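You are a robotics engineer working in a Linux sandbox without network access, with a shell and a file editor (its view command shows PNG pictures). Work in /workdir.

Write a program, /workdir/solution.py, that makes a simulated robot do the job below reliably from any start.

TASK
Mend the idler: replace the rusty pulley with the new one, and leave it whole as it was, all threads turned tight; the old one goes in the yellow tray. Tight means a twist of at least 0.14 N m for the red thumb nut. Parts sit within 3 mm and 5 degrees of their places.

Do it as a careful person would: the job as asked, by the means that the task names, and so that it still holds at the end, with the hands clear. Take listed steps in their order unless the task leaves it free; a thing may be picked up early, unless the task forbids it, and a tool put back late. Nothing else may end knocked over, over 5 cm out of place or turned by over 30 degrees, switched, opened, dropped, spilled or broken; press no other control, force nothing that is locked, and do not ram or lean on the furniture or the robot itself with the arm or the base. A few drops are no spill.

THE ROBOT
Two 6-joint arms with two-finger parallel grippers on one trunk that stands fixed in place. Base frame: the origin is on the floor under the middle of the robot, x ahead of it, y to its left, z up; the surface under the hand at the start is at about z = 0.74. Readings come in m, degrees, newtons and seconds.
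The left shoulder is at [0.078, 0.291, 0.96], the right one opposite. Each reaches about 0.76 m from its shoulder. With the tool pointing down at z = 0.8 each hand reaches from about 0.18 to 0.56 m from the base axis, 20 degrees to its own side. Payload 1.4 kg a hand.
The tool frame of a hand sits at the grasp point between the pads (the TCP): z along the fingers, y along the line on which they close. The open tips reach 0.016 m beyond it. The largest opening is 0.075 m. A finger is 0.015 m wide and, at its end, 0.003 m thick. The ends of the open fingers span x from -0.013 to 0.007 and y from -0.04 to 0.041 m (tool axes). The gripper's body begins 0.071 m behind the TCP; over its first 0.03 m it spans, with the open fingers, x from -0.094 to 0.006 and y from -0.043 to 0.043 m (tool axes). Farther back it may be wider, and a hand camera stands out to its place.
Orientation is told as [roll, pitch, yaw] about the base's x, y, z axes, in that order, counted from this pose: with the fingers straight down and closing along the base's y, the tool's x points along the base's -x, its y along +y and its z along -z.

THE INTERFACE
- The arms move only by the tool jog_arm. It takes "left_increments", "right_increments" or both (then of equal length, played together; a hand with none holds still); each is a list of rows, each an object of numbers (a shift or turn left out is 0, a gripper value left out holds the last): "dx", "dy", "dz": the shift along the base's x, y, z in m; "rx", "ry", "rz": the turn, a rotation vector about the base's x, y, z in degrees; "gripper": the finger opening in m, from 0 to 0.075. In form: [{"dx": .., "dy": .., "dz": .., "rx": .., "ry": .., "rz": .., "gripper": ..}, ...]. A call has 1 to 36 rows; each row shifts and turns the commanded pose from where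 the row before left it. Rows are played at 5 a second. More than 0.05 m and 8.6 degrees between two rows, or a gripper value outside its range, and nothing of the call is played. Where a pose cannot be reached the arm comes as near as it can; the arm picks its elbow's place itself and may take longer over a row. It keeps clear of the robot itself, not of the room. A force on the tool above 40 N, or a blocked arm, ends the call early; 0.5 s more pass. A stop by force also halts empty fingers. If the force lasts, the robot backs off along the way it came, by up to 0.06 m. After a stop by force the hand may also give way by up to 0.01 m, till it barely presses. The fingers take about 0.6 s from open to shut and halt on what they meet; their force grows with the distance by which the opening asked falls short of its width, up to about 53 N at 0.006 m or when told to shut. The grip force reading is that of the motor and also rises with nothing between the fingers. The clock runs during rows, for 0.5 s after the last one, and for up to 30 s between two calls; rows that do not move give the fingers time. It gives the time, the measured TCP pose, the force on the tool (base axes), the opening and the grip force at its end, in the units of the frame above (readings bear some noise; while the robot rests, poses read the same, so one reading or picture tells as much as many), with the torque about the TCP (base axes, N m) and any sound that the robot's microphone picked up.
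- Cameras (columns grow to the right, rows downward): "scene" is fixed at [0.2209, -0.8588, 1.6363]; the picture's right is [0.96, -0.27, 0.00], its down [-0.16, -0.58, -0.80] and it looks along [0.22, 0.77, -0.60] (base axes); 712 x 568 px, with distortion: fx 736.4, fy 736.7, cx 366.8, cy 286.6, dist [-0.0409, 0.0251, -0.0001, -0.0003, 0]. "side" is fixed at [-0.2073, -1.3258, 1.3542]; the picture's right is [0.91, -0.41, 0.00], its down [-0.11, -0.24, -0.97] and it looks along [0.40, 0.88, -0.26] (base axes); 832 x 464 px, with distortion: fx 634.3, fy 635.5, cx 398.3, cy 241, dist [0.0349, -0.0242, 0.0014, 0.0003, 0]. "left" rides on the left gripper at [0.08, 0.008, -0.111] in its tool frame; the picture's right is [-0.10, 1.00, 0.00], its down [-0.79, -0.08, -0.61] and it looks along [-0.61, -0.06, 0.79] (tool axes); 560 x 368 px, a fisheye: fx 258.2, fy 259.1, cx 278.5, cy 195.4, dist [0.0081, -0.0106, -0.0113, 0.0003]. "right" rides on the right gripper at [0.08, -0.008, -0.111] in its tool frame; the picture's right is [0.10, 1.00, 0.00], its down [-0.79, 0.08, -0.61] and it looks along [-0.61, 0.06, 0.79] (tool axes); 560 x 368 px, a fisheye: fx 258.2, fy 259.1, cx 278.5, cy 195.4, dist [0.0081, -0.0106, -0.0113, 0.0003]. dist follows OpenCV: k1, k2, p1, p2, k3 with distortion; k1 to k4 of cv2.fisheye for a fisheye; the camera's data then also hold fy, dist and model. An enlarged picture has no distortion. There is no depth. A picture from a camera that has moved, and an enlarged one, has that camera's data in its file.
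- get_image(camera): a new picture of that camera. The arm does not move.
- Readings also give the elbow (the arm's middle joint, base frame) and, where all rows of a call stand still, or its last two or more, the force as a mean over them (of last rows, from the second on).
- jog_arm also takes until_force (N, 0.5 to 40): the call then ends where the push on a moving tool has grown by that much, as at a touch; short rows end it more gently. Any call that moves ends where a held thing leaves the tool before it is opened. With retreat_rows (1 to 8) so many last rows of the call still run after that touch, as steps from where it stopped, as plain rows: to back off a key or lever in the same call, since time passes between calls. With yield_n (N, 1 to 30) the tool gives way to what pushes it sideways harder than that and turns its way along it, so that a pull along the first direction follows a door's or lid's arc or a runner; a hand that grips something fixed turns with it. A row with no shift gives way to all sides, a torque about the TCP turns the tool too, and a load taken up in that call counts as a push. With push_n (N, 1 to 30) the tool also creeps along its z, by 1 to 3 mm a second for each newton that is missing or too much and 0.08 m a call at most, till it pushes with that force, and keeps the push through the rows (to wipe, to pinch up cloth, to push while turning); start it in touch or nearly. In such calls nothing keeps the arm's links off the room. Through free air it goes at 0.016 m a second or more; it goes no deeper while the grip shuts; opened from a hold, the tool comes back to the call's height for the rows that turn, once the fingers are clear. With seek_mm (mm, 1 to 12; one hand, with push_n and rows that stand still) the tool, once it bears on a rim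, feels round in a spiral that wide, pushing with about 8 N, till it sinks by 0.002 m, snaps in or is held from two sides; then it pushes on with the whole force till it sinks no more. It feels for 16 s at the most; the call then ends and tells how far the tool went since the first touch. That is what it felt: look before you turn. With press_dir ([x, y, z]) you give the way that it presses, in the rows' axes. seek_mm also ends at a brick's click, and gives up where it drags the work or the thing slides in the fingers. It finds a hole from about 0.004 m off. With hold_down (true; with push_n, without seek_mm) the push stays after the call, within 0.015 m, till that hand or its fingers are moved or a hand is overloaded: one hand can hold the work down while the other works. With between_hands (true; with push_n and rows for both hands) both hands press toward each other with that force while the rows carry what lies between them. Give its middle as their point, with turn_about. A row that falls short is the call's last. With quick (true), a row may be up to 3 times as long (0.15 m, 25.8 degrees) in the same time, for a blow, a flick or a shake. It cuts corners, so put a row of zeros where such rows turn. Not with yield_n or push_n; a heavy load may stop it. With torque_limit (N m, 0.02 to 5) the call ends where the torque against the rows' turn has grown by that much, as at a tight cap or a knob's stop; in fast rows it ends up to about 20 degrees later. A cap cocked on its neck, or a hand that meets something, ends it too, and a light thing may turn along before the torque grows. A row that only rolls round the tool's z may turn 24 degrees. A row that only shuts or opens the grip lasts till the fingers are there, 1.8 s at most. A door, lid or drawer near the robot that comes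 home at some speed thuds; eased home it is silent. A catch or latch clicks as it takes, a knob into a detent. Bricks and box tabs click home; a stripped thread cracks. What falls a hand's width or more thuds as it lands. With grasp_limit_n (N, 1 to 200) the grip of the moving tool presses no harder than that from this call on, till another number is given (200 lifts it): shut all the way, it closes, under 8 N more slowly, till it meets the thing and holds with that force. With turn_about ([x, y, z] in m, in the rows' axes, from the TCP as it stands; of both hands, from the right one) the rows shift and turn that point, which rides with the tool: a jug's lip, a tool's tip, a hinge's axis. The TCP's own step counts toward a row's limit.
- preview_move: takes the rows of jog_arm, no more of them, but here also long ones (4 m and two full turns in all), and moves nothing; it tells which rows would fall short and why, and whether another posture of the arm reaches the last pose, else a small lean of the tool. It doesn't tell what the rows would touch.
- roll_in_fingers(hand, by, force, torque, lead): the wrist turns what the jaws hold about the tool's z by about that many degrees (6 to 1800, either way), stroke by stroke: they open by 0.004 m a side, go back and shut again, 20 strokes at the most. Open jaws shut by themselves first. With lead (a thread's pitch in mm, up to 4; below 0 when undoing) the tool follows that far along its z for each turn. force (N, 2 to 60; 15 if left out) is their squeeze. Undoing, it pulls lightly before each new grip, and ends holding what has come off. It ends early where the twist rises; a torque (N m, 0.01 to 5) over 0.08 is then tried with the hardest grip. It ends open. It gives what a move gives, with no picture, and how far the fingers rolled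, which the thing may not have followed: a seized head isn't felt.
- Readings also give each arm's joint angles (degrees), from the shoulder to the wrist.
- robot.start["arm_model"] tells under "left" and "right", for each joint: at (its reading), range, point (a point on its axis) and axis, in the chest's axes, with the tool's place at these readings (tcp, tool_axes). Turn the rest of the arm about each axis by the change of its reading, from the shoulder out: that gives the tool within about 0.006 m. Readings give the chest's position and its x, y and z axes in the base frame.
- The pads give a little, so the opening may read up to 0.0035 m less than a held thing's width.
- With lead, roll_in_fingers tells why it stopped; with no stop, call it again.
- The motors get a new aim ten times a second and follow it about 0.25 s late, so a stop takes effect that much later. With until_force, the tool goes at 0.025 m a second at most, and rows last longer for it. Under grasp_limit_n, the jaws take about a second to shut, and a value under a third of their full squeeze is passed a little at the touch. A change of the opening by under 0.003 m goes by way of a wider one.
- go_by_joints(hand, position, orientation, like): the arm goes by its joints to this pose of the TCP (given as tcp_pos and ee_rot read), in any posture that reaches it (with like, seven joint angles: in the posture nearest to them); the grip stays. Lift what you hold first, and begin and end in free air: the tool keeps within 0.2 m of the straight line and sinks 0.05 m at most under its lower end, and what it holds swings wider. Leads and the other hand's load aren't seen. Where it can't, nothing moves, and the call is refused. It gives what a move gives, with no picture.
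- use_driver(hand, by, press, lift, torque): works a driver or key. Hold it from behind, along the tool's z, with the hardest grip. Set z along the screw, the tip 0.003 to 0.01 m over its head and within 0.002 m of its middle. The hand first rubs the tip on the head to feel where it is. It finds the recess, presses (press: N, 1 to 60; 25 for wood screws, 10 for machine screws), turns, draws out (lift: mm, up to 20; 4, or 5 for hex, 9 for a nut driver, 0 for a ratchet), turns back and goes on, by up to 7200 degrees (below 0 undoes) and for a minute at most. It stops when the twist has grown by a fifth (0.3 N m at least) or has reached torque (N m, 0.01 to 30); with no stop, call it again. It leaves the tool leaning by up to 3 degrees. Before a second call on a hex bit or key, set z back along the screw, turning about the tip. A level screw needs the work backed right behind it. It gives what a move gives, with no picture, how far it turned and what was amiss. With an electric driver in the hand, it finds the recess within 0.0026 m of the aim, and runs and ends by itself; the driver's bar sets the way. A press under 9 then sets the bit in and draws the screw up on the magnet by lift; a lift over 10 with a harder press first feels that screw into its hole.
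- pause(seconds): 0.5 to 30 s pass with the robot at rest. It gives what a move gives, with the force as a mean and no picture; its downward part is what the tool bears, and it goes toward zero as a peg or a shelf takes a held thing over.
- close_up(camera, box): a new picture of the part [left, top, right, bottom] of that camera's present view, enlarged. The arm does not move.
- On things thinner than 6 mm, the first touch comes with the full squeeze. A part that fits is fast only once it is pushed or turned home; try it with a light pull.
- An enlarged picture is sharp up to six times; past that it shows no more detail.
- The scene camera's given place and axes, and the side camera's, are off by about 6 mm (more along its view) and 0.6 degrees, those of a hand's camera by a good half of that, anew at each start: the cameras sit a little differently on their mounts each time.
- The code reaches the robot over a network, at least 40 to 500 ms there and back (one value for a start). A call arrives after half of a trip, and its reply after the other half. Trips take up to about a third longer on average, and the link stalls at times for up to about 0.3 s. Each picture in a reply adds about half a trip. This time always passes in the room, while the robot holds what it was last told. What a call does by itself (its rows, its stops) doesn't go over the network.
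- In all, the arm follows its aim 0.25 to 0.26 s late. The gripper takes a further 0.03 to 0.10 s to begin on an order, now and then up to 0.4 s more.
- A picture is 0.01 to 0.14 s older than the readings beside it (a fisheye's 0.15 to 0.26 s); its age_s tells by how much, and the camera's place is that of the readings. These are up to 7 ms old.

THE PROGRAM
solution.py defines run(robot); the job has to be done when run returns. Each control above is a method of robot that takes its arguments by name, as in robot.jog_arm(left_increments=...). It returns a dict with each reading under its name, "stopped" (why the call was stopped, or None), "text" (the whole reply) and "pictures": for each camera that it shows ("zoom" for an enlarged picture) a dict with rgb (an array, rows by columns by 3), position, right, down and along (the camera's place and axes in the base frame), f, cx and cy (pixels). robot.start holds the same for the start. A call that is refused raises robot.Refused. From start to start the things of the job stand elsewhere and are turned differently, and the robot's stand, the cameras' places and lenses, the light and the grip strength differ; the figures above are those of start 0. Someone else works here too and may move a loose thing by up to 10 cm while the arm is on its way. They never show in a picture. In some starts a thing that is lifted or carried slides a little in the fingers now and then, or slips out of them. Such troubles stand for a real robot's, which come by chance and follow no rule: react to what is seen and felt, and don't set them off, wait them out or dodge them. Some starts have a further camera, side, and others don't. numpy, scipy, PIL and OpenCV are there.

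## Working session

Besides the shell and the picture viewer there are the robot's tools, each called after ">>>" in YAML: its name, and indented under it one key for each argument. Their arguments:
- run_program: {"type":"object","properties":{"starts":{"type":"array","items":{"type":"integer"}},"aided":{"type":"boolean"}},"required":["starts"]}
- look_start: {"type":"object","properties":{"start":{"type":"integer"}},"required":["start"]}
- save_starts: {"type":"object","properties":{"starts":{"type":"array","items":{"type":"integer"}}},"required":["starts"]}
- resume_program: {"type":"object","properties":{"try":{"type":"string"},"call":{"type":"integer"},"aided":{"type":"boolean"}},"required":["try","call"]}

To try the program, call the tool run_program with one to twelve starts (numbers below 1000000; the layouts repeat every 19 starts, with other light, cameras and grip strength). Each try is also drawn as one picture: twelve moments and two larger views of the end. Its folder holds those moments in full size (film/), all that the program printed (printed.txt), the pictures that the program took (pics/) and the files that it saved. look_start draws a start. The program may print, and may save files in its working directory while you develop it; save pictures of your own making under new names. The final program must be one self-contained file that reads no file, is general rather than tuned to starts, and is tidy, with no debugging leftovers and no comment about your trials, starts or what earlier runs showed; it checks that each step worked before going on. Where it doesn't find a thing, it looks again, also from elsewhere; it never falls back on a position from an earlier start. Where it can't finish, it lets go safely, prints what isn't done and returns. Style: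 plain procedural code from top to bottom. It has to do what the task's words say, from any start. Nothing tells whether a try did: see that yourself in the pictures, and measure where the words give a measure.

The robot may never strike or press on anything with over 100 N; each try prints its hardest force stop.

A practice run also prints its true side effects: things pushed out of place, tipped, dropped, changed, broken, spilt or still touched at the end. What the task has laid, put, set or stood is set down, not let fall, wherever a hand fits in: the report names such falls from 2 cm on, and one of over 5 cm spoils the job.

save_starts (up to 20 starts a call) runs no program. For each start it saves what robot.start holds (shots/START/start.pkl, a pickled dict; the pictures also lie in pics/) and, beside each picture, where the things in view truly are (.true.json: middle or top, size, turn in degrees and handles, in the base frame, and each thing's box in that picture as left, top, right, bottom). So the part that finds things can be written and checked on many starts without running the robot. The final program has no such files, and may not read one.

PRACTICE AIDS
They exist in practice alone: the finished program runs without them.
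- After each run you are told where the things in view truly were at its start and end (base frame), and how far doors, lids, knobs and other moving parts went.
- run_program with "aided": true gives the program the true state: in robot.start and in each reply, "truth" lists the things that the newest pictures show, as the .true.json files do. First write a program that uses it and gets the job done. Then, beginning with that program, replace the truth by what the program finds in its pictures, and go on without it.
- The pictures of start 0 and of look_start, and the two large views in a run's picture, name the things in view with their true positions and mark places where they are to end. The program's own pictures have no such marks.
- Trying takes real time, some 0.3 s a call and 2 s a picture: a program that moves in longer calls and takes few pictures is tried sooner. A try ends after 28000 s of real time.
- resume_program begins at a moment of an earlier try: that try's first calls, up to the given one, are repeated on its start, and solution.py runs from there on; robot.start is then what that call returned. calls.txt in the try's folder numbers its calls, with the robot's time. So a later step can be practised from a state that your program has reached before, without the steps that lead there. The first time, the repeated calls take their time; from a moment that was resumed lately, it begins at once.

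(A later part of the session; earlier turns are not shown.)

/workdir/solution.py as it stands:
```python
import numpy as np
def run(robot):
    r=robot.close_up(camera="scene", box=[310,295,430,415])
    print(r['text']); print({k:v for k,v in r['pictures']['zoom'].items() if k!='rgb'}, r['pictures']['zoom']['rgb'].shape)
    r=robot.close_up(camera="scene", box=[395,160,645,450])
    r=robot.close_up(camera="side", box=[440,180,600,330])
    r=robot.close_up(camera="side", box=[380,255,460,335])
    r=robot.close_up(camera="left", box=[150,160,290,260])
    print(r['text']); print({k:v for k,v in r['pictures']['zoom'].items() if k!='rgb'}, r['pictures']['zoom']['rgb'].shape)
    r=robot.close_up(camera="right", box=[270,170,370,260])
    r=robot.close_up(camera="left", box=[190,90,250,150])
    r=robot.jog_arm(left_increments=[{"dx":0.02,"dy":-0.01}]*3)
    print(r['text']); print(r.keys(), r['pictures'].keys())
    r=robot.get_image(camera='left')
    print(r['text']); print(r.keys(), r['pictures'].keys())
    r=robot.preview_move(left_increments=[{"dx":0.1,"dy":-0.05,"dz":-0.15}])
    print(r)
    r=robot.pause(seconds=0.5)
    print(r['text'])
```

>>> run_program:
  starts: [0]
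  aided: true

```text
start 0: the program ran to its end; ended at 3 s after 11 calls; force stops 0; side effects: none; picture: runs/002_start0/film.png
truly, at the start (base frame, m): pulley middle [0.339, 0.078, 0.747], turned 32.0 degrees; pulley middle [0.478, 0.02, 0.793], turned -90.0 degrees; brass spacer middle [0.478, 0.02, 0.807], turned -90.0 degrees; idler bridge middle [0.478, 0.05, 0.819], turned -90.0 degrees; red thumb nut middle [0.478, 0.08, 0.83], turned -90.0 degrees; red thumb nut middle [0.478, 0.02, 0.83], turned -90.0 degrees; rusty pulley middle [0.478, 0.08, 0.807], turned -90.0 degrees; yellow tray top [0.438, 0.25, 0.744], turned -90.0 degrees; yellow tray middle [0.438, 0.25, 0.752], turned -90.0 degrees
truly, at the end (base frame, m): pulley middle [0.339, 0.078, 0.747], turned 32.0 degrees; pulley middle [0.478, 0.02, 0.793], turned -90.0 degrees; brass spacer middle [0.478, 0.02, 0.807], turned -90.0 degrees; idler bridge middle [0.478, 0.05, 0.819], turned -90.0 degrees; red thumb nut middle [0.478, 0.08, 0.83], turned -90.0 degrees; red thumb nut middle [0.478, 0.02, 0.83], turned -90.0 degrees; rusty pulley middle [0.478, 0.08, 0.807], turned -90.0 degrees; yellow tray top [0.438, 0.25, 0.744], turned -90.0 degrees; yellow tray middle [0.438, 0.25, 0.752], turned -90.0 degrees; leaflet middle [0.72, 0.038, 0.873], turned -75.0 degrees
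_gripper_force', 'right_joint angles', 'right_elbow', "left joints allow a turn about the tool's z of", 'chest position', 'chest axes', 'truth', 'pictures']) dict_keys([])
taken
dict_keys(['stopped', 'text', 'taken', 'truth', 'pictures']) dict_keys(['left'])
{'stopped': None, 'text': 'every row is in reach', 'every row is in reach': '', 'truth': [{'name': 'pulley', 'centre': [0.339, 0.078, 0.747], 'size': [0.028, 0.028, 0.014], 'yaw': 32.0, 'tilt': 0, 'foot_top_z': [0.74, 0.754]}, {'name': 'pulley', 'centre': [0.478, 0.02, 0.793], 'size': [0.028, 0.028, 0.014], 'yaw': -90.0, 'tilt': 0, 'foot_top_z': [0.786, 0.8]}, {'name': 'brass spacer', 'centre': [0.478, 0.02, 0.807], 'size': [0.013, 0.013, 0.014], 'yaw': -90.0, 'tilt': 0, 'foot_top_z': [0.8, 0.814]}, {'name': 'idler bridge', 'centre': [0.478, 0.05, 0.819], 'size': [0.081, 0.021, 0.009], 'yaw': -90.0, 'tilt': 0, 'foot_top_z': [0.814, 0.823]}, {'name': 'red thumb nut', 'centre': [0.478, 0.08, 0.83], 'size': [0.024, 0.024, 0.014], 'yaw': -90.0, 'tilt': 0, 'foot_top_z': [0.823, 0.837]}, {'name': 'red thumb nut', 'centre': [0.478, 0.02, 0.83], 'size': [0.024, 0.024, 0.014], 'yaw': -90.0, 'tilt': 0, 'foot_top_z': [0.823, 0.837]}, {'name': 'rusty pulley', 'centre': [0.478, 0.08, 0.807], 'size': [0.028, 0.028, 0.014], 'yaw': -90.0, 'tilt': 0, 'foot_top_z': [0.8, 0.814]}, {'name': 'yellow tray', 'top': [0.438, 0.25, 0.744], 'size': [0.104, 0.084], 'yaw': -90.0}, {'name': 'yellow tray', 'centre': [0.438, 0.25, 0.752], 'size': [0.11, 0.09, 0.025], 'yaw': -90.0, 'tilt': 0, 'foot_top_z': [0.74, 0.765]}, {'name': 'leaflet', 'centre': [0.72, 0.038, 0.873], 'size': [0.42, 0.193, 0.265], 'yaw': -75.0, 'tilt': 0, 'foot_top_z': [0.74, 1.005]}], 'pictures': {}}
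time_s: 3.0
left_tcp_pos: [0.3521, 0.1325, 0.9971]
left_ee_rot: [-0.6, -0.2, -0.3]
left_ft_force: [-3.5, 1.0, -1.3]
left_mean force: [-2.82, 1.47, -1.27]
left_wrist_torque: [0.05, -0.02, 0.02]
left_grip_width: 0.0751
left_gripper_force: 0.1
left_joint angles: [26.3, 23.2, 0.0, 72.6, 83.8, 89.6, 26.1]
left_elbow: [0.17, 0.2464, 1.2034]
right_tcp_pos: [0.2627, -0.0759, 0.9977]
right_ee_rot: [0.0, -0.1, 0.2]
right_ft_force: [-0.2, -0.4, 0.2]
right_mean force: [-0.39, -0.09, -0.2]
right_wrist_torque: [-0.01, -0.01, 0.04]
right_grip_width: 0.0751
right_gripper_force: 0.0
right_joint angles: [42.3, 13.5, 0.0, 85.4, 81.1, 90.0, 42.1]
right_elbow: [0.1192, -0.2428, 1.2146]
chest position: [0.0002, 0.0, 0.9601]
chest axes: [[1.0, 0.0, 0.0], [0.0, 1.0, 0.0], [0.0, 0.0, 1.0]]
```

```bash
cd /workdir && ls -R runs/002_start0; cat runs/002_start0/calls.txt; head -c 3500 runs/002_start0/printed.txt
```

```text
runs/002_start0:
calls.txt
film
film.png
pics
printed.txt
solution.py

runs/002_start0/film:
00_0s.png
01_0s.png
02_0s.png
03_0s.png
04_0s.png
05_0s.png
06_3s.png
07_3s.png
08_3s.png
09_3s.png
10_3s.png
11_3s.png

runs/002_start0/pics:
000_left.json
000_left.png
000_right.json
000_right.png
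000_scene.json
000_scene.png
000_side.json
000_side.png
001_zoom.json
001_zoom.png
002_zoom.json
002_zoom.png
003_zoom.json
003_zoom.png
004_zoom.json
004_zoom.png
005_zoom.json
005_zoom.png
006_zoom.json
006_zoom.png
007_zoom.json
007_zoom.png
009_left.json
009_left.png
1 0.1 s close_up
2 0.2 s close_up
3 0.3 s close_up
4 0.3 s close_up
5 0.5 s close_up
6 0.5 s close_up
7 0.6 s close_up
8 1.8 s jog_arm
9 1.9 s get_image
10 2.0 s preview_move
11 3.0 s pause
4.75 times; it has an f, cx and cy of its own
{'position': array([ 0.2209, -0.8588,  1.6363]), 'right': array([ 0.9631, -0.2692,  0.    ]), 'down': array([-0.1607, -0.5751, -0.8021]), 'along': array([ 0.2159,  0.7725, -0.5971]), 'f': 3498.3, 'cx': 340.6, 'cy': -39.8, 'age_s': 0.044} (571, 712, 3)
3.61 times; it has an f, cx and cy of its own
{'position': array([0.2102, 0.1702, 1.109 ]), 'right': array([ 0.1002,  0.995 , -0.0079]), 'down': array([ 0.7861, -0.0743,  0.6137]), 'along': array([ 0.6099, -0.0678, -0.7896]), 'f': 931.7, 'cx': 517.6, 'cy': 220.1, 'age_s': 0.195} (560, 560, 3)
time_s: 1.8
left_tcp_pos: [0.3516, 0.1325, 0.997]
left_ee_rot: [-0.5, -0.1, -0.3]
left_ft_force: [-5.6, 2.8, -3.2]
left_wrist_torque: [-0.04, -0.03, -0.01]
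left_grip_width: 0.0751
left_gripper_force: 0.1
left_joint angles: [26.4, 23.2, 0.0, 72.7, 83.8, 89.6, 26.1]
left_elbow: [0.17, 0.2464, 1.2034]
right_tcp_pos: [0.2627, -0.0759, 0.9977]
right_ee_rot: [0.0, -0.1, 0.2]
right_ft_force: [-0.3, -0.8, 0.1]
right_wrist_torque: [0.01, -0.04, 0.02]
right_grip_width: 0.0751
right_gripper_force: 0.1
right_joint angles: [42.3, 13.5, 0.0, 85.4, 81.1, 90.0, 42.1]
right_elbow: [0.1192, -0.2428, 1.2146]
left joints allow a turn about the tool's z of: [150.0, -90.0]
chest position: [0.0002, 0.0, 0.9601]
chest axes: [[1.0, 0.0, 0.0], [0.0, 1.0, 0.0], [0.0, 0.0, 1.0]]
dict_keys(['stopped', 'text', 'time_s', 'left_tcp_pos', 'left_ee_rot', 'left_ft_force', 'left_wrist_torque', 'left_grip_width', 'left_gripper_force', 'left_joint angles', 'left_elbow', 'right_tcp_pos', 'right_ee_rot', 'right_ft_force', 'right_wrist_torque', 'right_grip_width', 'right_gripper_force', 'right_joint angles', 'right_elbow', "left joints allow a turn about the tool's z of", 'chest position', 'chest axes', 'truth', 'pictures']) dict_keys([])
taken
dict_keys(['stopped', 'text', 'taken', 'truth', 'pictures']) dict_keys(['left'])
{'stopped': None, 'text': 'every row is in reach', 'every row is in reach': '', 'truth': [{'name': 'pulley', 'centre': [0.339, 0.078, 0.747], 'size': [0.028, 0.028, 0.014], 'yaw': 32.0, 'tilt': 0, 'foot_top_z': [0.74, 0.754]}, {'name': 'pulley', 'centre': [0.478, 0.02, 0.793], 'size': [0.028, 0.028, 0.014], 'yaw': -90.0, 'tilt': 0, 'foot_top_z': [0.786, 0.8]}, {'name': 'brass spacer', 'centre': [0.478, 0.02, 0.807], 'size': [0.013, 0.013, 0.014], 'yaw': -90.0, 'tilt': 0, 'foot_top_z': [0.8, 0.814]}, {'name': 'idler bridge', 'centre': [0.478, 0.05, 0.819], 'size': [0.081, 0.021, 0.009], 'yaw': -90.0, 'tilt': 0, 'foot_top_z': [0.814, 0.823]}, {'name':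 'red thumb nut', 'centre': [0.478, 0.08, 0.83], 'size': [0.024, 0.024, 0.014], 'yaw': -90.0, 'tilt': 0, 'foot_top_z': [0.823, 0.837]}, {'name': 'red thumb nut', 'centre': [0.478, 0.02, 0.83], 'size': [0.024, 0.024, 0.014], 'yaw': -90.0, 'tilt': 0, 'foot_top_z': [0.823, 0.837]}, {'name': 'rusty pulley', 'centre': [0.478, 0.08, 0.807], 'size': [0.028, 0.028, 0.014], 'yaw': -90.0, 'tilt': 0, 'foot_top_z': [0.8, 0.814]}, {'name': 'yellow tray', 'top': [0.438, 0.25, 0.744], 'size': [0.104, 0.084], 'yaw': -90.0}, {'name': 'yellow tray', 'centre': [0.438, 0.25, 0.752], 'size': [0.11, 0.09, 0.025], 'yaw': -90.0, 'tilt': 0, 'foot_top_z': [0.74, 0.765]}, {'name': 'leaflet', 'centre': [0.72, 0.038, 0.873], 'size': [0.42, 0.193, 0.265], 'yaw': -75.0, 'tilt': 0, 'foot_top_z': [0.74, 1.005]}], 'pictures': {}}
time_s: 3.0
left_tcp_pos: [0.3521, 0.1325, 0.9971]
left_ee_rot: [-0.6, -0.2, -0.3]
left_ft_force: [-3.5, 1.0, -1.3]
left_mean force: [-2.8
```

View /workdir/runs/002_start0/pics/001_zoom.png

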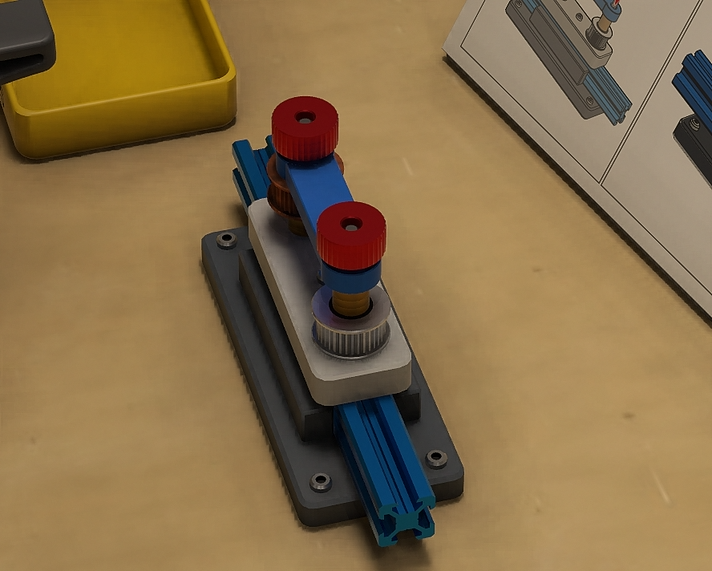

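View /workdir/runs/002_start0/pics/002_zoom.png

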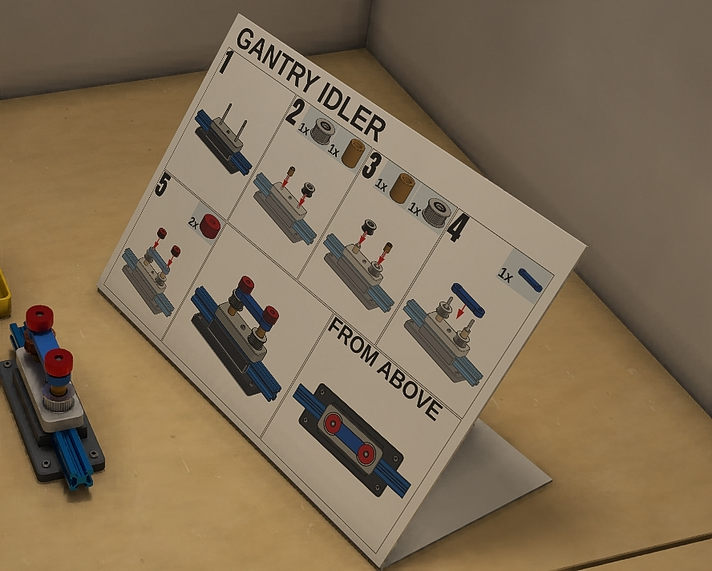

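View /workdir/runs/002_start0/pics/006_zoom.png

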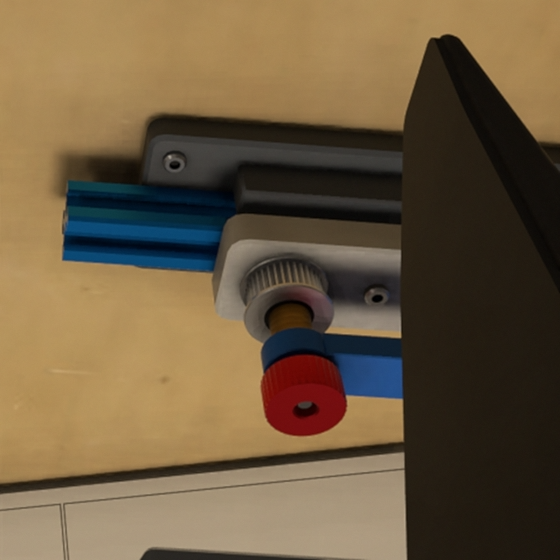

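View /workdir/runs/002_start0/pics/007_zoom.png

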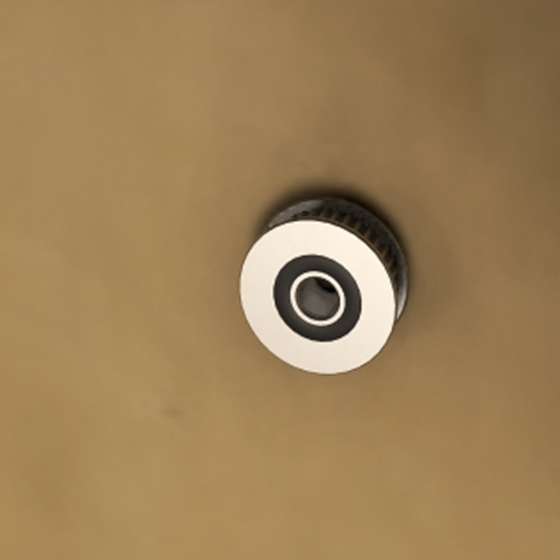

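View /workdir/runs/002_start0/pics/009_left.png

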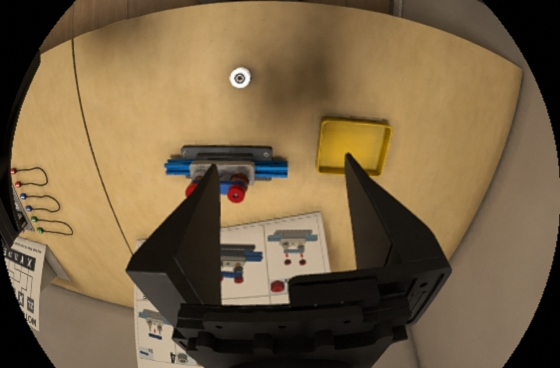

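```bash
mkdir -p /workdir/dev && cd /workdir/dev && cat > base.py <<'E'
import numpy as np, cv2, pickle, time
from scipy.spatial.transform import Rotation as Rot
DOWN = np.diag([-1.0, 1.0, -1.0])
def rotv(v): return Rot.from_rotvec(np.asarray(v,float)).as_matrix()
def logr(R): return Rot.from_matrix(R).as_rotvec()
def rpy(a): return Rot.from_euler('xyz',a,degrees=True).as_matrix()@DOWN
def pose(R,p):
    T=np.eye(4);T[:3,:3]=R;T[:3,3]=p;return T
def inv(T):
    return pose(T[:3,:3].T,-T[:3,:3].T@T[:3,3])
def read_pose(r,h): return pose(rpy(r[h+'_ee_rot']),r[h+'_tcp_pos'])
def campose(p):
    R=np.array([p['right'],p['down'],p['along']],float).T
    u,_,v=np.linalg.svd(R)
    return pose(u@v,p['position'])
J=[0,1,3,4,5,6]
def fk(m,q,chest=np.array([0,0,0.96])):
    T=np.eye(4);ax=[];pt=[]
    for k,j in enumerate(J):
        a=np.array(m['axis'][j]);a=a/np.linalg.norm(a);p=np.array(m['point'][j])
        ax.append(T[:3,:3]@a);pt.append(T[:3,:3]@p+T[:3,3]+chest)
        R=rotv(a*np.radians(q[k]-m['at'][j]))
        T=T@pose(R,p-R@p)
    u,_,v=np.linalg.svd(np.array(m['tool_axes']).T)
    T=T@pose(u@v,m['tcp']);T[:3,3]+=chest
    ax=np.array(ax);pt=np.array(pt)
    Jm=np.vstack([np.cross(ax,T[:3,3]-pt).T,ax.T])
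    return T,Jm
def ik(m,T,q0=None):
    q=np.array([m['at'][j] for j in J],float) if q0 is None else np.array(q0,float)
    lo=np.array([m['range'][j][0] for j in J]);hi=np.array([m['range'][j][1] for j in J]);lo[2]=16
    for i in range(60):
        C,Jm=fk(m,q)
        e=np.r_[T[:3,3]-C[:3,3],0.2*logr(T[:3,:3]@C[:3,:3].T)]
        if np.linalg.norm(e)<1e-5:break
        A=Jm*np.array([1,1,1,.2,.2,.2])[:,None]
        d=np.degrees(np.linalg.solve(A.T@A+1e-5*np.eye(6),A.T@e))
        d*=min(1,20/np.abs(d).max())
        q=np.clip(q+d,lo,hi)
    return q,np.linalg.norm(e)
def Rz(d): return rotv([0,0,np.radians(d)])
def Ry(d): return rotv([0,np.radians(d),0])
def Rx(d): return rotv([np.radians(d),0,0])
E
cat > reach.py <<'E'
from base import *
d=pickle.load(open('../shots/0/start.pkl','rb'));m=d['arm_model']['left']
for p in [(0.478,0.08),(0.478,0.03),(0.478,0.02),(0.478,0.0),(0.528,0.07),(0.478,-0.03)]:
  for z in (0.83,0.86):
    for tilt in (0,10,20,30):
        s=''
        for yaw in range(-160,101,10):
            R=Rz(yaw)@Ry(-tilt)@DOWN
            q,e=ik(m,pose(R,[*p,z]),[30,50,60,70,90,np.clip(30+yaw,-110,110)])
            s+= '.' if e>1e-4 else ('#' if q[2]>35 else '+')
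        print(p,z,'%2d'%tilt,s)
E
python3 reach.py
```

```text
(0.478, 0.08) 0.83  0 .###########+++###########.
(0.478, 0.08) 0.83 10 ..########################.
(0.478, 0.08) 0.83 20 ..#######################..
(0.478, 0.08) 0.83 30 ...######################..
(0.478, 0.08) 0.86  0 .#########+++..+++########.
(0.478, 0.08) 0.86 10 ..########################.
(0.478, 0.08) 0.86 20 ..#######################..
(0.478, 0.08) 0.86 30 ...#####################...
(0.478, 0.03) 0.83  0 .#####++...........+#####..
(0.478, 0.03) 0.83 10 .########################..
(0.478, 0.03) 0.83 20 ..######################+..
(0.478, 0.03) 0.83 30 ...####################....
(0.478, 0.03) 0.86  0 .####+..............+####..
(0.478, 0.03) 0.86 10 .########################..
(0.478, 0.03) 0.86 20 ...####################....
(0.478, 0.03) 0.86 30 ....##################+....
(0.478, 0.02) 0.83  0 .####++............++####..
(0.478, 0.02) 0.83 10 .########################..
(0.478, 0.02) 0.83 20 ..+#####################...
(0.478, 0.02) 0.83 30 ...+###################....
(0.478, 0.02) 0.86  0 .###++...............+###..
(0.478, 0.02) 0.86 10 .########################..
(0.478, 0.02) 0.86 20 ...+##################+....
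(0.478, 0.02) 0.86 30 ....##################.....
(0.478, 0.0) 0.83  0 .###+................+###..
(0.478, 0.0) 0.83 10 .##++++++++++++++++++++##..
(0.478, 0.0) 0.83 20 ...+##################+....
(0.478, 0.0) 0.83 30 ....##################.....
(0.478, 0.0) 0.86  0 .##+..................+##..
(0.478, 0.0) 0.86 10 ....++++..........+++......
(0.478, 0.0) 0.86 20 ....+################+.....
(0.478, 0.0) 0.86 30 ....+################+.....
(0.528, 0.07) 0.83  0 ..##+..................+##.
(0.528, 0.07) 0.83 10 ..++++++++++++++++++++++++.
(0.528, 0.07) 0.83 20 .....+################+....
(0.528, 0.07) 0.83 30 .....+################+....
(0.528, 0.07) 0.86  0 ..#+....................+#.
(0.528, 0.07) 0.86 10 ...........................
(0.528, 0.07) 0.86 20 ......+##############+.....
(0.528, 0.07) 0.86 30 ......################.....
(0.478, -0.03) 0.83  0 #+.....................+#..
(0.478, -0.03) 0.83 10 ...........................
(0.478, -0.03) 0.83 20 .....+#############+.......
(0.478, -0.03) 0.83 30 .....###############+......
(0.478, -0.03) 0.86  0 +.......................+..
(0.478, -0.03) 0.86 10 ...........................
(0.478, -0.03) 0.86 20 ......++##########+........
(0.478, -0.03) 0.86 30 .....+##############.......
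```

```bash
cd /workdir/dev && cat > mv.py <<'E'
CAM={'left':pose(np.array([[-0.0998,0.995,0],[-0.786,-0.0789,-0.613],[-0.610,-0.0612,0.790]]).T,[0.08,0.008,-0.111]),
     'right':pose(np.array([[0.0998,0.995,0],[-0.786,0.0789,-0.613],[-0.610,0.0612,0.790]]).T,[0.08,-0.008,-0.111])}
LOG=[]
def rec(kind,r,**kw):
    LOG.append(dict(kind=kind,r={k:v for k,v in r.items() if k!='pictures'},pics={c:{k:v for k,v in p.items() if k!='rgb'} for c,p in r.get('pictures',{}).items()},**kw))
    pickle.dump(LOG,open('log.pkl','wb'))
    return r
def rows_between(A,B,step=0.03,ang=7.0,grip=None):
    d=B[:3,3]-A[:3,3];w=np.degrees(logr(B[:3,:3]@A[:3,:3].T))
    n=max(1,int(np.ceil(max(np.linalg.norm(d)/step,np.linalg.norm(w)/ang))))
    row=dict(zip(['dx','dy','dz','rx','ry','rz'],map(float,np.r_[d,w]/n)))
    if grip is not None: row['gripper']=grip
    return [dict(row) for _ in range(n)]
def project(p,X):
    C=campose(p);x=(np.atleast_2d(X)-C[:3,3])@C[:3,:3]
    a=x[:,:2]/x[:,2:]
    if p.get('model')=='fisheye':
        r=np.linalg.norm(x[:,:2],axis=1);t=np.arctan2(r,x[:,2]);k=p['dist']
        a=x[:,:2]*(t*(1+k[0]*t**2+k[1]*t**4+k[2]*t**6+k[3]*t**8)/np.maximum(r,1e-9))[:,None]
    elif p.get('model')=='radial':
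        k=p['dist'];r2=(a**2).sum(1);a=a*(1+k[0]*r2+k[1]*r2**2)[:,None]
    return a*[p['f'],p.get('fy',p['f'])]+[p['cx'],p['cy']]
def thing(r,name): return [t for t in r['truth'] if t['name']==name and 'centre' in t]
def brief(r,h):
    return 'p %s rot %s F %s T %s w %.4f gf %.1f st %s'%(r[h+'_tcp_pos'],r[h+'_ee_rot'],r[h+'_ft_force'],r[h+'_wrist_torque'],r[h+'_grip_width'],r[h+'_gripper_force'],r['stopped'])
E
cat > e1.py <<'E'
def run(robot):
    h='left';r=robot.start;m=r['arm_model'][h];lens=dict(r['pictures'][h])
    rec('start',r)
    b=thing(r,'idler bridge')[0];c=np.array(b['centre']);c[2]=0.785
    cmd=read_pose(r,h)
    q=None
    for yaw,tilt,dist,off in [(0,0,0.25,20),(45,0,0.25,18),(45,25,0.25,20),(45,45,0.24,20),(0,35,0.25,20),(-45,30,0.25,20),(-45,50,0.24,22),(-90,25,0.25,20),(-110,5,0.25,20)]:
        R=Rz(yaw)@Ry(-tilt)@DOWN
        Rc=R@CAM[h][:3,:3]
        d=Rc@np.array([0,-np.sin(np.radians(off)),np.cos(np.radians(off))])
        T=pose(R,c-d*dist-R@CAM[h][:3,3])
        q,e=ik(m,T)
        print(yaw,tilt,T[:3,3].round(3),q.round(0),round(e,4))
        if e>1e-3: continue
        r=rec('move',robot.jog_arm(left_increments=rows_between(cmd,T)+[{}]*2),cmd=T);cmd=T
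        print(brief(r,h))
        r=rec('img',robot.get_image(camera=h))
        u=project(r['pictures'][h],c)[0]
        for s in (115,47):
            rec('zoom',robot.close_up(camera=h,box=[int(u[0]-s),int(max(0,u[1]-s)),int(u[0]+s),int(max(0,u[1]-s)+2*s)]))
        if (yaw,tilt) in [(45,0),(-45,30)]:
            u=project(robot.start['pictures']['side'],T[:3,3]+[0,0,0.08])[0]
            rec('zoom',robot.close_up(camera='side',box=[int(u[0]-70),int(u[1]-70),int(u[0]+70),int(u[1]+70)]))
E
cat base.py mv.py e1.py > ../solution.py
```

```text
(no output)
```

>>> run_program:
  starts: [14]
  aided: true

```text
start 14: the program ran to its end; ended at 40 s after 38 calls; force stops 0; side effects: none; picture: runs/003_start14/film.png
truly, at the start (base frame, m): pulley middle [0.474, 0.305, 0.747], turned -103.0 degrees; brass spacer middle [0.387, 0.288, 0.793], turned -45.0 degrees; pulley middle [0.43, 0.246, 0.793], turned -45.0 degrees; brass spacer middle [0.43, 0.246, 0.807], turned -45.0 degrees; idler bridge middle [0.409, 0.267, 0.819], turned -45.0 degrees; red thumb nut middle [0.387, 0.288, 0.83], turned -45.0 degrees; red thumb nut middle [0.43, 0.246, 0.83], turned -45.0 degrees; rusty pulley middle [0.387, 0.289, 0.807], turned -45.0 degrees; yellow tray top [0.239, 0.38, 0.744], turned -45.0 degrees; yellow tray middle [0.239, 0.38, 0.752], turned -45.0 degrees; leaflet middle [0.518, 0.54, 0.873], turned -35.0 degrees
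truly, at the end (base frame, m): pulley middle [0.474, 0.305, 0.747], turned -103.0 degrees; brass spacer middle [0.387, 0.288, 0.793], turned -45.0 degrees; pulley middle [0.43, 0.246, 0.793], turned -45.0 degrees; brass spacer middle [0.43, 0.246, 0.807], turned -45.0 degrees; idler bridge middle [0.409, 0.267, 0.819], turned -45.0 degrees; red thumb nut middle [0.387, 0.288, 0.83], turned -45.0 degrees; red thumb nut middle [0.43, 0.246, 0.83], turned -45.0 degrees; rusty pulley middle [0.387, 0.289, 0.807], turned -45.0 degrees; yellow tray top [0.239, 0.38, 0.744], turned -45.0 degrees; yellow tray middle [0.239, 0.38, 0.752], turned -45.0 degrees; leaflet middle [0.518, 0.54, 0.873], turned -35.0 degrees
0 0 [0.413 0.267 0.912] [ 5. 29. 83. 68. 90.  5.] 0.0
p [0.4114, 0.2674, 0.9129] rot [-0.2, 0.1, 0.0] F [-3.7, -0.2, -0.6] T [-0.03, 0.06, 0.0] w 0.0749 gf 0.1 st None
45 0 [0.406 0.264 0.909] [ 1. 25. 91. 65. 90. 46.] 0.0
p [0.4054, 0.2648, 0.9088] rot [-0.1, 0.2, 44.7] F [-0.1, -0.1, -0.9] T [-0.01, 0.02, -0.01] w 0.0749 gf 0.0 st None
45 25 [0.374 0.231 0.902] [ 17.   7. 115.  46. 112.  60.] 0.0
p [0.3746, 0.2315, 0.9022] rot [-0.3, -24.8, 45.0] F [1.2, -1.0, 0.5] T [-0.02, 0.06, 0.03] w 0.0749 gf 0.1 st None
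45 45 [0.354 0.211 0.873] [ 33.   5. 129.  34. 134.  73.] 0.0
p [0.3554, 0.2101, 0.8735] rot [0.0, -44.7, 44.6] F [-0.4, 0.3, 0.9] T [-0.02, 0.06, -0.03] w 0.0749 gf 0.0 st None
0 35 [0.339 0.267 0.891] [  9. -16. 143.  18.  95.   7.] 0.0
p [0.3407, 0.2675, 0.891] rot [-0.1, -35.3, 0.3] F [1.5, 0.3, 1.2] T [0.03, -0.01, 0.03] w 0.0749 gf 0.1 st None
-45 30 [0.366 0.309 0.897] [ -9.  -0. 125.  36.  66. -50.] 0.0
p [0.3661, 0.3099, 0.8964] rot [-0.2, -30.0, -44.8] F [-2.5, -0.8, -1.3] T [0.0, -0.02, 0.02] w 0.0749 gf 0.0 st None
-45 50 [0.35  0.324 0.874] [-23.  -4. 142.  18.  45. -58.] 0.0
p [0.3502, 0.3252, 0.8744] rot [-0.1, -49.5, -44.8] F [0.6, 0.3, 1.1] T [0.0, 0.04, 0.0] w 0.0749 gf 0.0 st None
-90 25 [0.409 0.317 0.902] [ -8.  20.  98.  65.  65. -99.] 0.0
p [0.4092, 0.3178, 0.9011] rot [0.0, -25.1, -89.9] F [-2.8, -0.8, -1.0] T [-0.04, -0.02, 0.01] w 0.0749 gf 0.1 st None
-110 5 [0.411 0.274 0.912] [   9.   18.   99.   64.   85. -101.] 0.0
p [0.4115, 0.2742, 0.9101] rot [-0.3, -5.0, -109.9] F [3.0, -1.4, -0.3] T [-0.01, -0.01, -0.01] w 0.0749 gf 0.0 st None
```

```bash
cd /workdir && cat > dev/mont.py <<'E'
import sys,cv2,numpy as np
out=sys.argv[1];cols=int(sys.argv[2]);w=int(sys.argv[3]);fs=sys.argv[4:]
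ims=[]
for f in fs:
    im=cv2.imread(f);im=cv2.resize(im,(w,int(im.shape[0]*w/im.shape[1])),interpolation=cv2.INTER_AREA)
    cv2.putText(im,f.split('/')[-1][:-4],(3,14),0,0.5,(0,255,255),1);ims.append(im)
H=max(i.shape[0] for i in ims)
ims=[np.vstack([i,np.zeros((H-i.shape[0],w,3),np.uint8)]) for i in ims]
while len(ims)%cols: ims.append(np.zeros_like(ims[0]))
cv2.imwrite(out,np.vstack([np.hstack(ims[i:i+cols]) for i in range(0,len(ims),cols)]))
E
ls runs/003_start14 runs/003_start14/pics | grep -v json | tr '\n' ' '; P=runs/003_start14/pics; python3 dev/mont.py m1.png 3 560 $P/003_zoom.png $P/007_zoom.png $P/012_zoom.png $P/016_zoom.png $P/020_zoom.png $P/024_zoom.png $P/029_zoom.png $P/033_zoom.png $P/037_zoom.png
```

```text
runs/003_start14: calls.txt film film.png log.pkl pics printed.txt solution.py  runs/003_start14/pics: 000_left.png 000_right.png 000_scene.png 000_side.png 002_left.png 003_zoom.png 004_zoom.png 007_left.png 008_zoom.png 009_zoom.png 010_zoom.png 012_left.png 013_zoom.png 015_zoom.png 017_left.png 018_zoom.png 019_zoom.png 022_left.png 023_zoom.png 024_zoom.png 026_left.png 027_zoom.png 029_zoom.png 030_zoom.png 032_left.png 033_zoom.png 034_zoom.png 037_left.png 038_zoom.png 039_zoom.png 041_left.png 042_zoom.png 044_zoom.png [ WARN:0@0.016] global loadsave.cpp:275 findDecoder imread_('runs/003_start14/pics/007_zoom.png'): can't open/read file: check file path/integrity
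Traceback (most recent call last):
  File "/workdir/dev/mont.py", line 5, in <module>
    im=cv2.imread(f);im=cv2.resize(im,(w,int(im.shape[0]*w/im.shape[1])),interpolation=cv2.INTER_AREA)
                                             ^^^^^^^^
AttributeError: 'NoneType' object has no attribute 'shape'
```

View /workdir/m1.png

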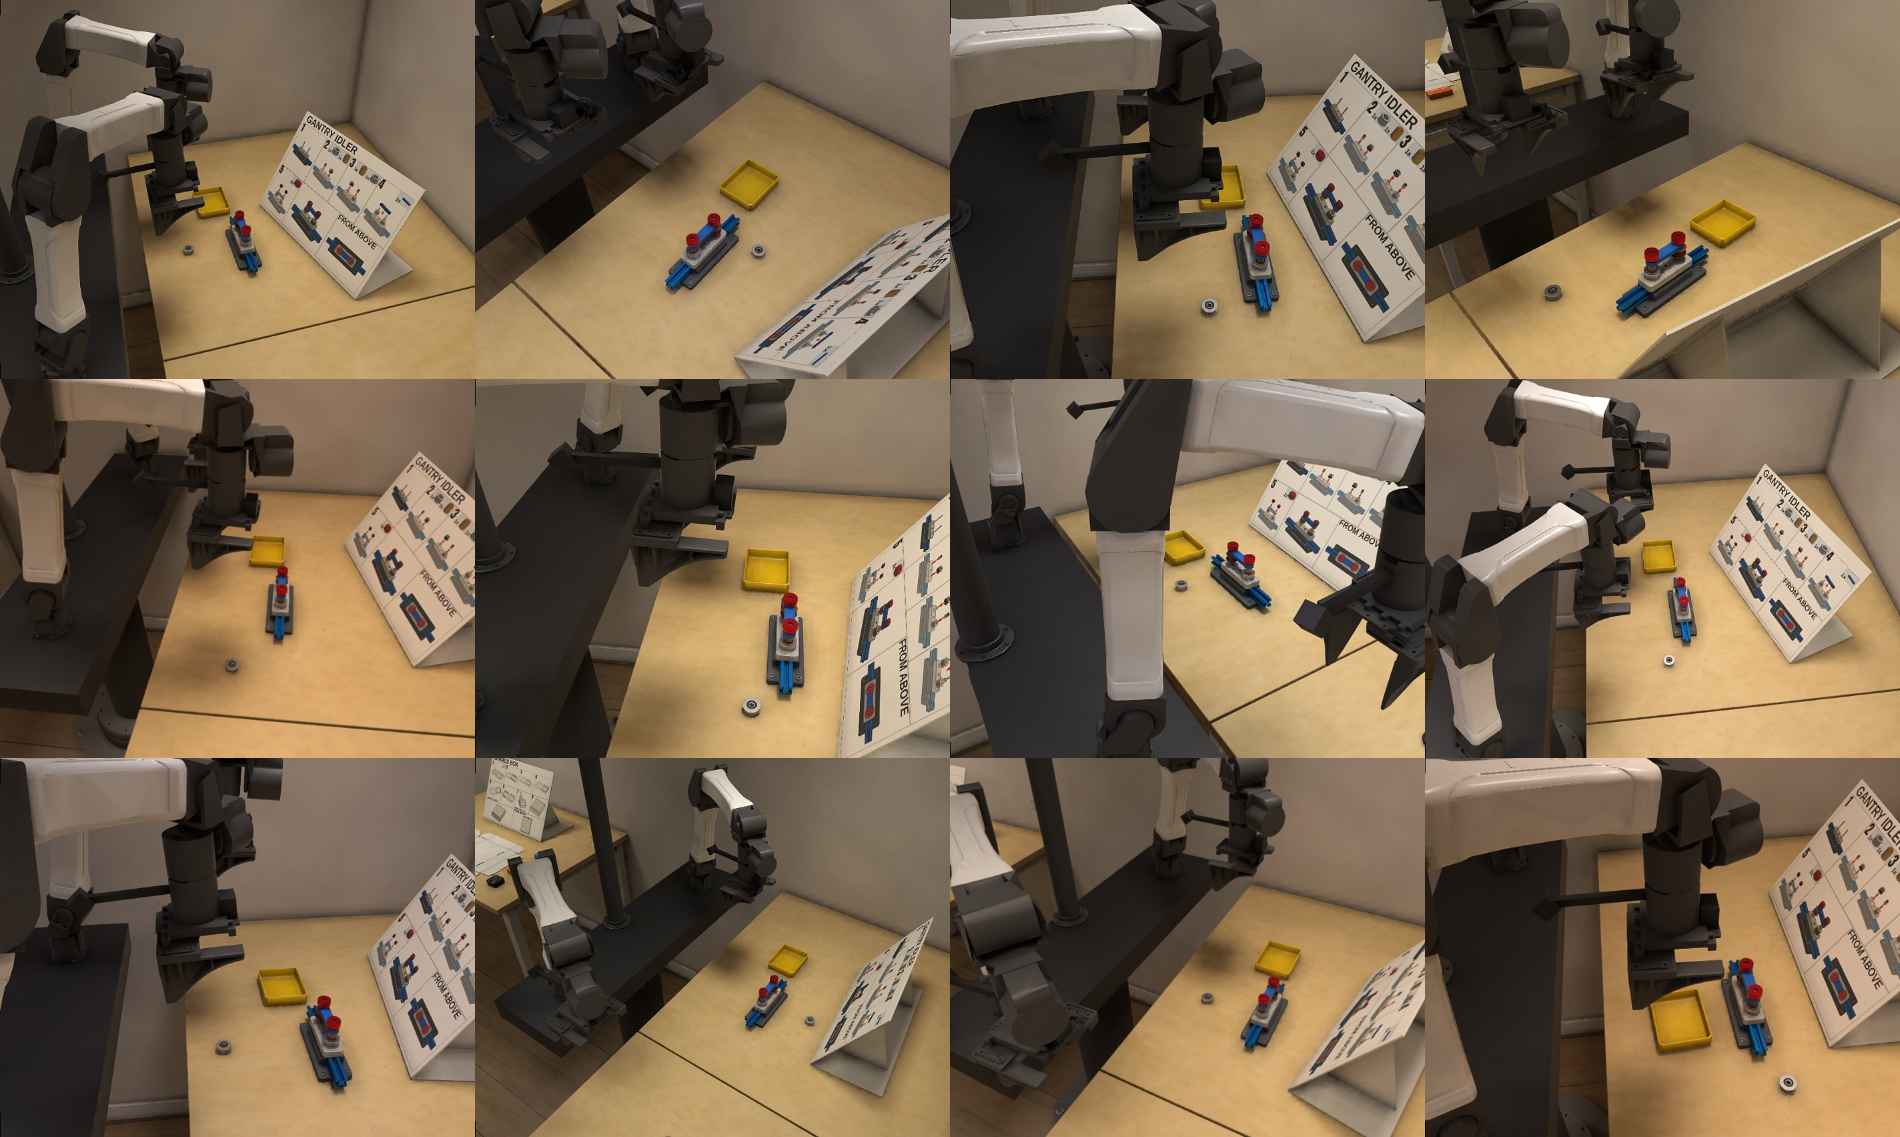

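```bash
cd /workdir && P=runs/003_start14/pics; python3 dev/mont.py m1.png 3 560 $P/{003,008,013,018,023,027,033,038,042}_zoom.png; python3 dev/mont.py m2.png 3 560 $P/{009,015,019,029,010,030}_zoom.png
```

```text
(no output)
```

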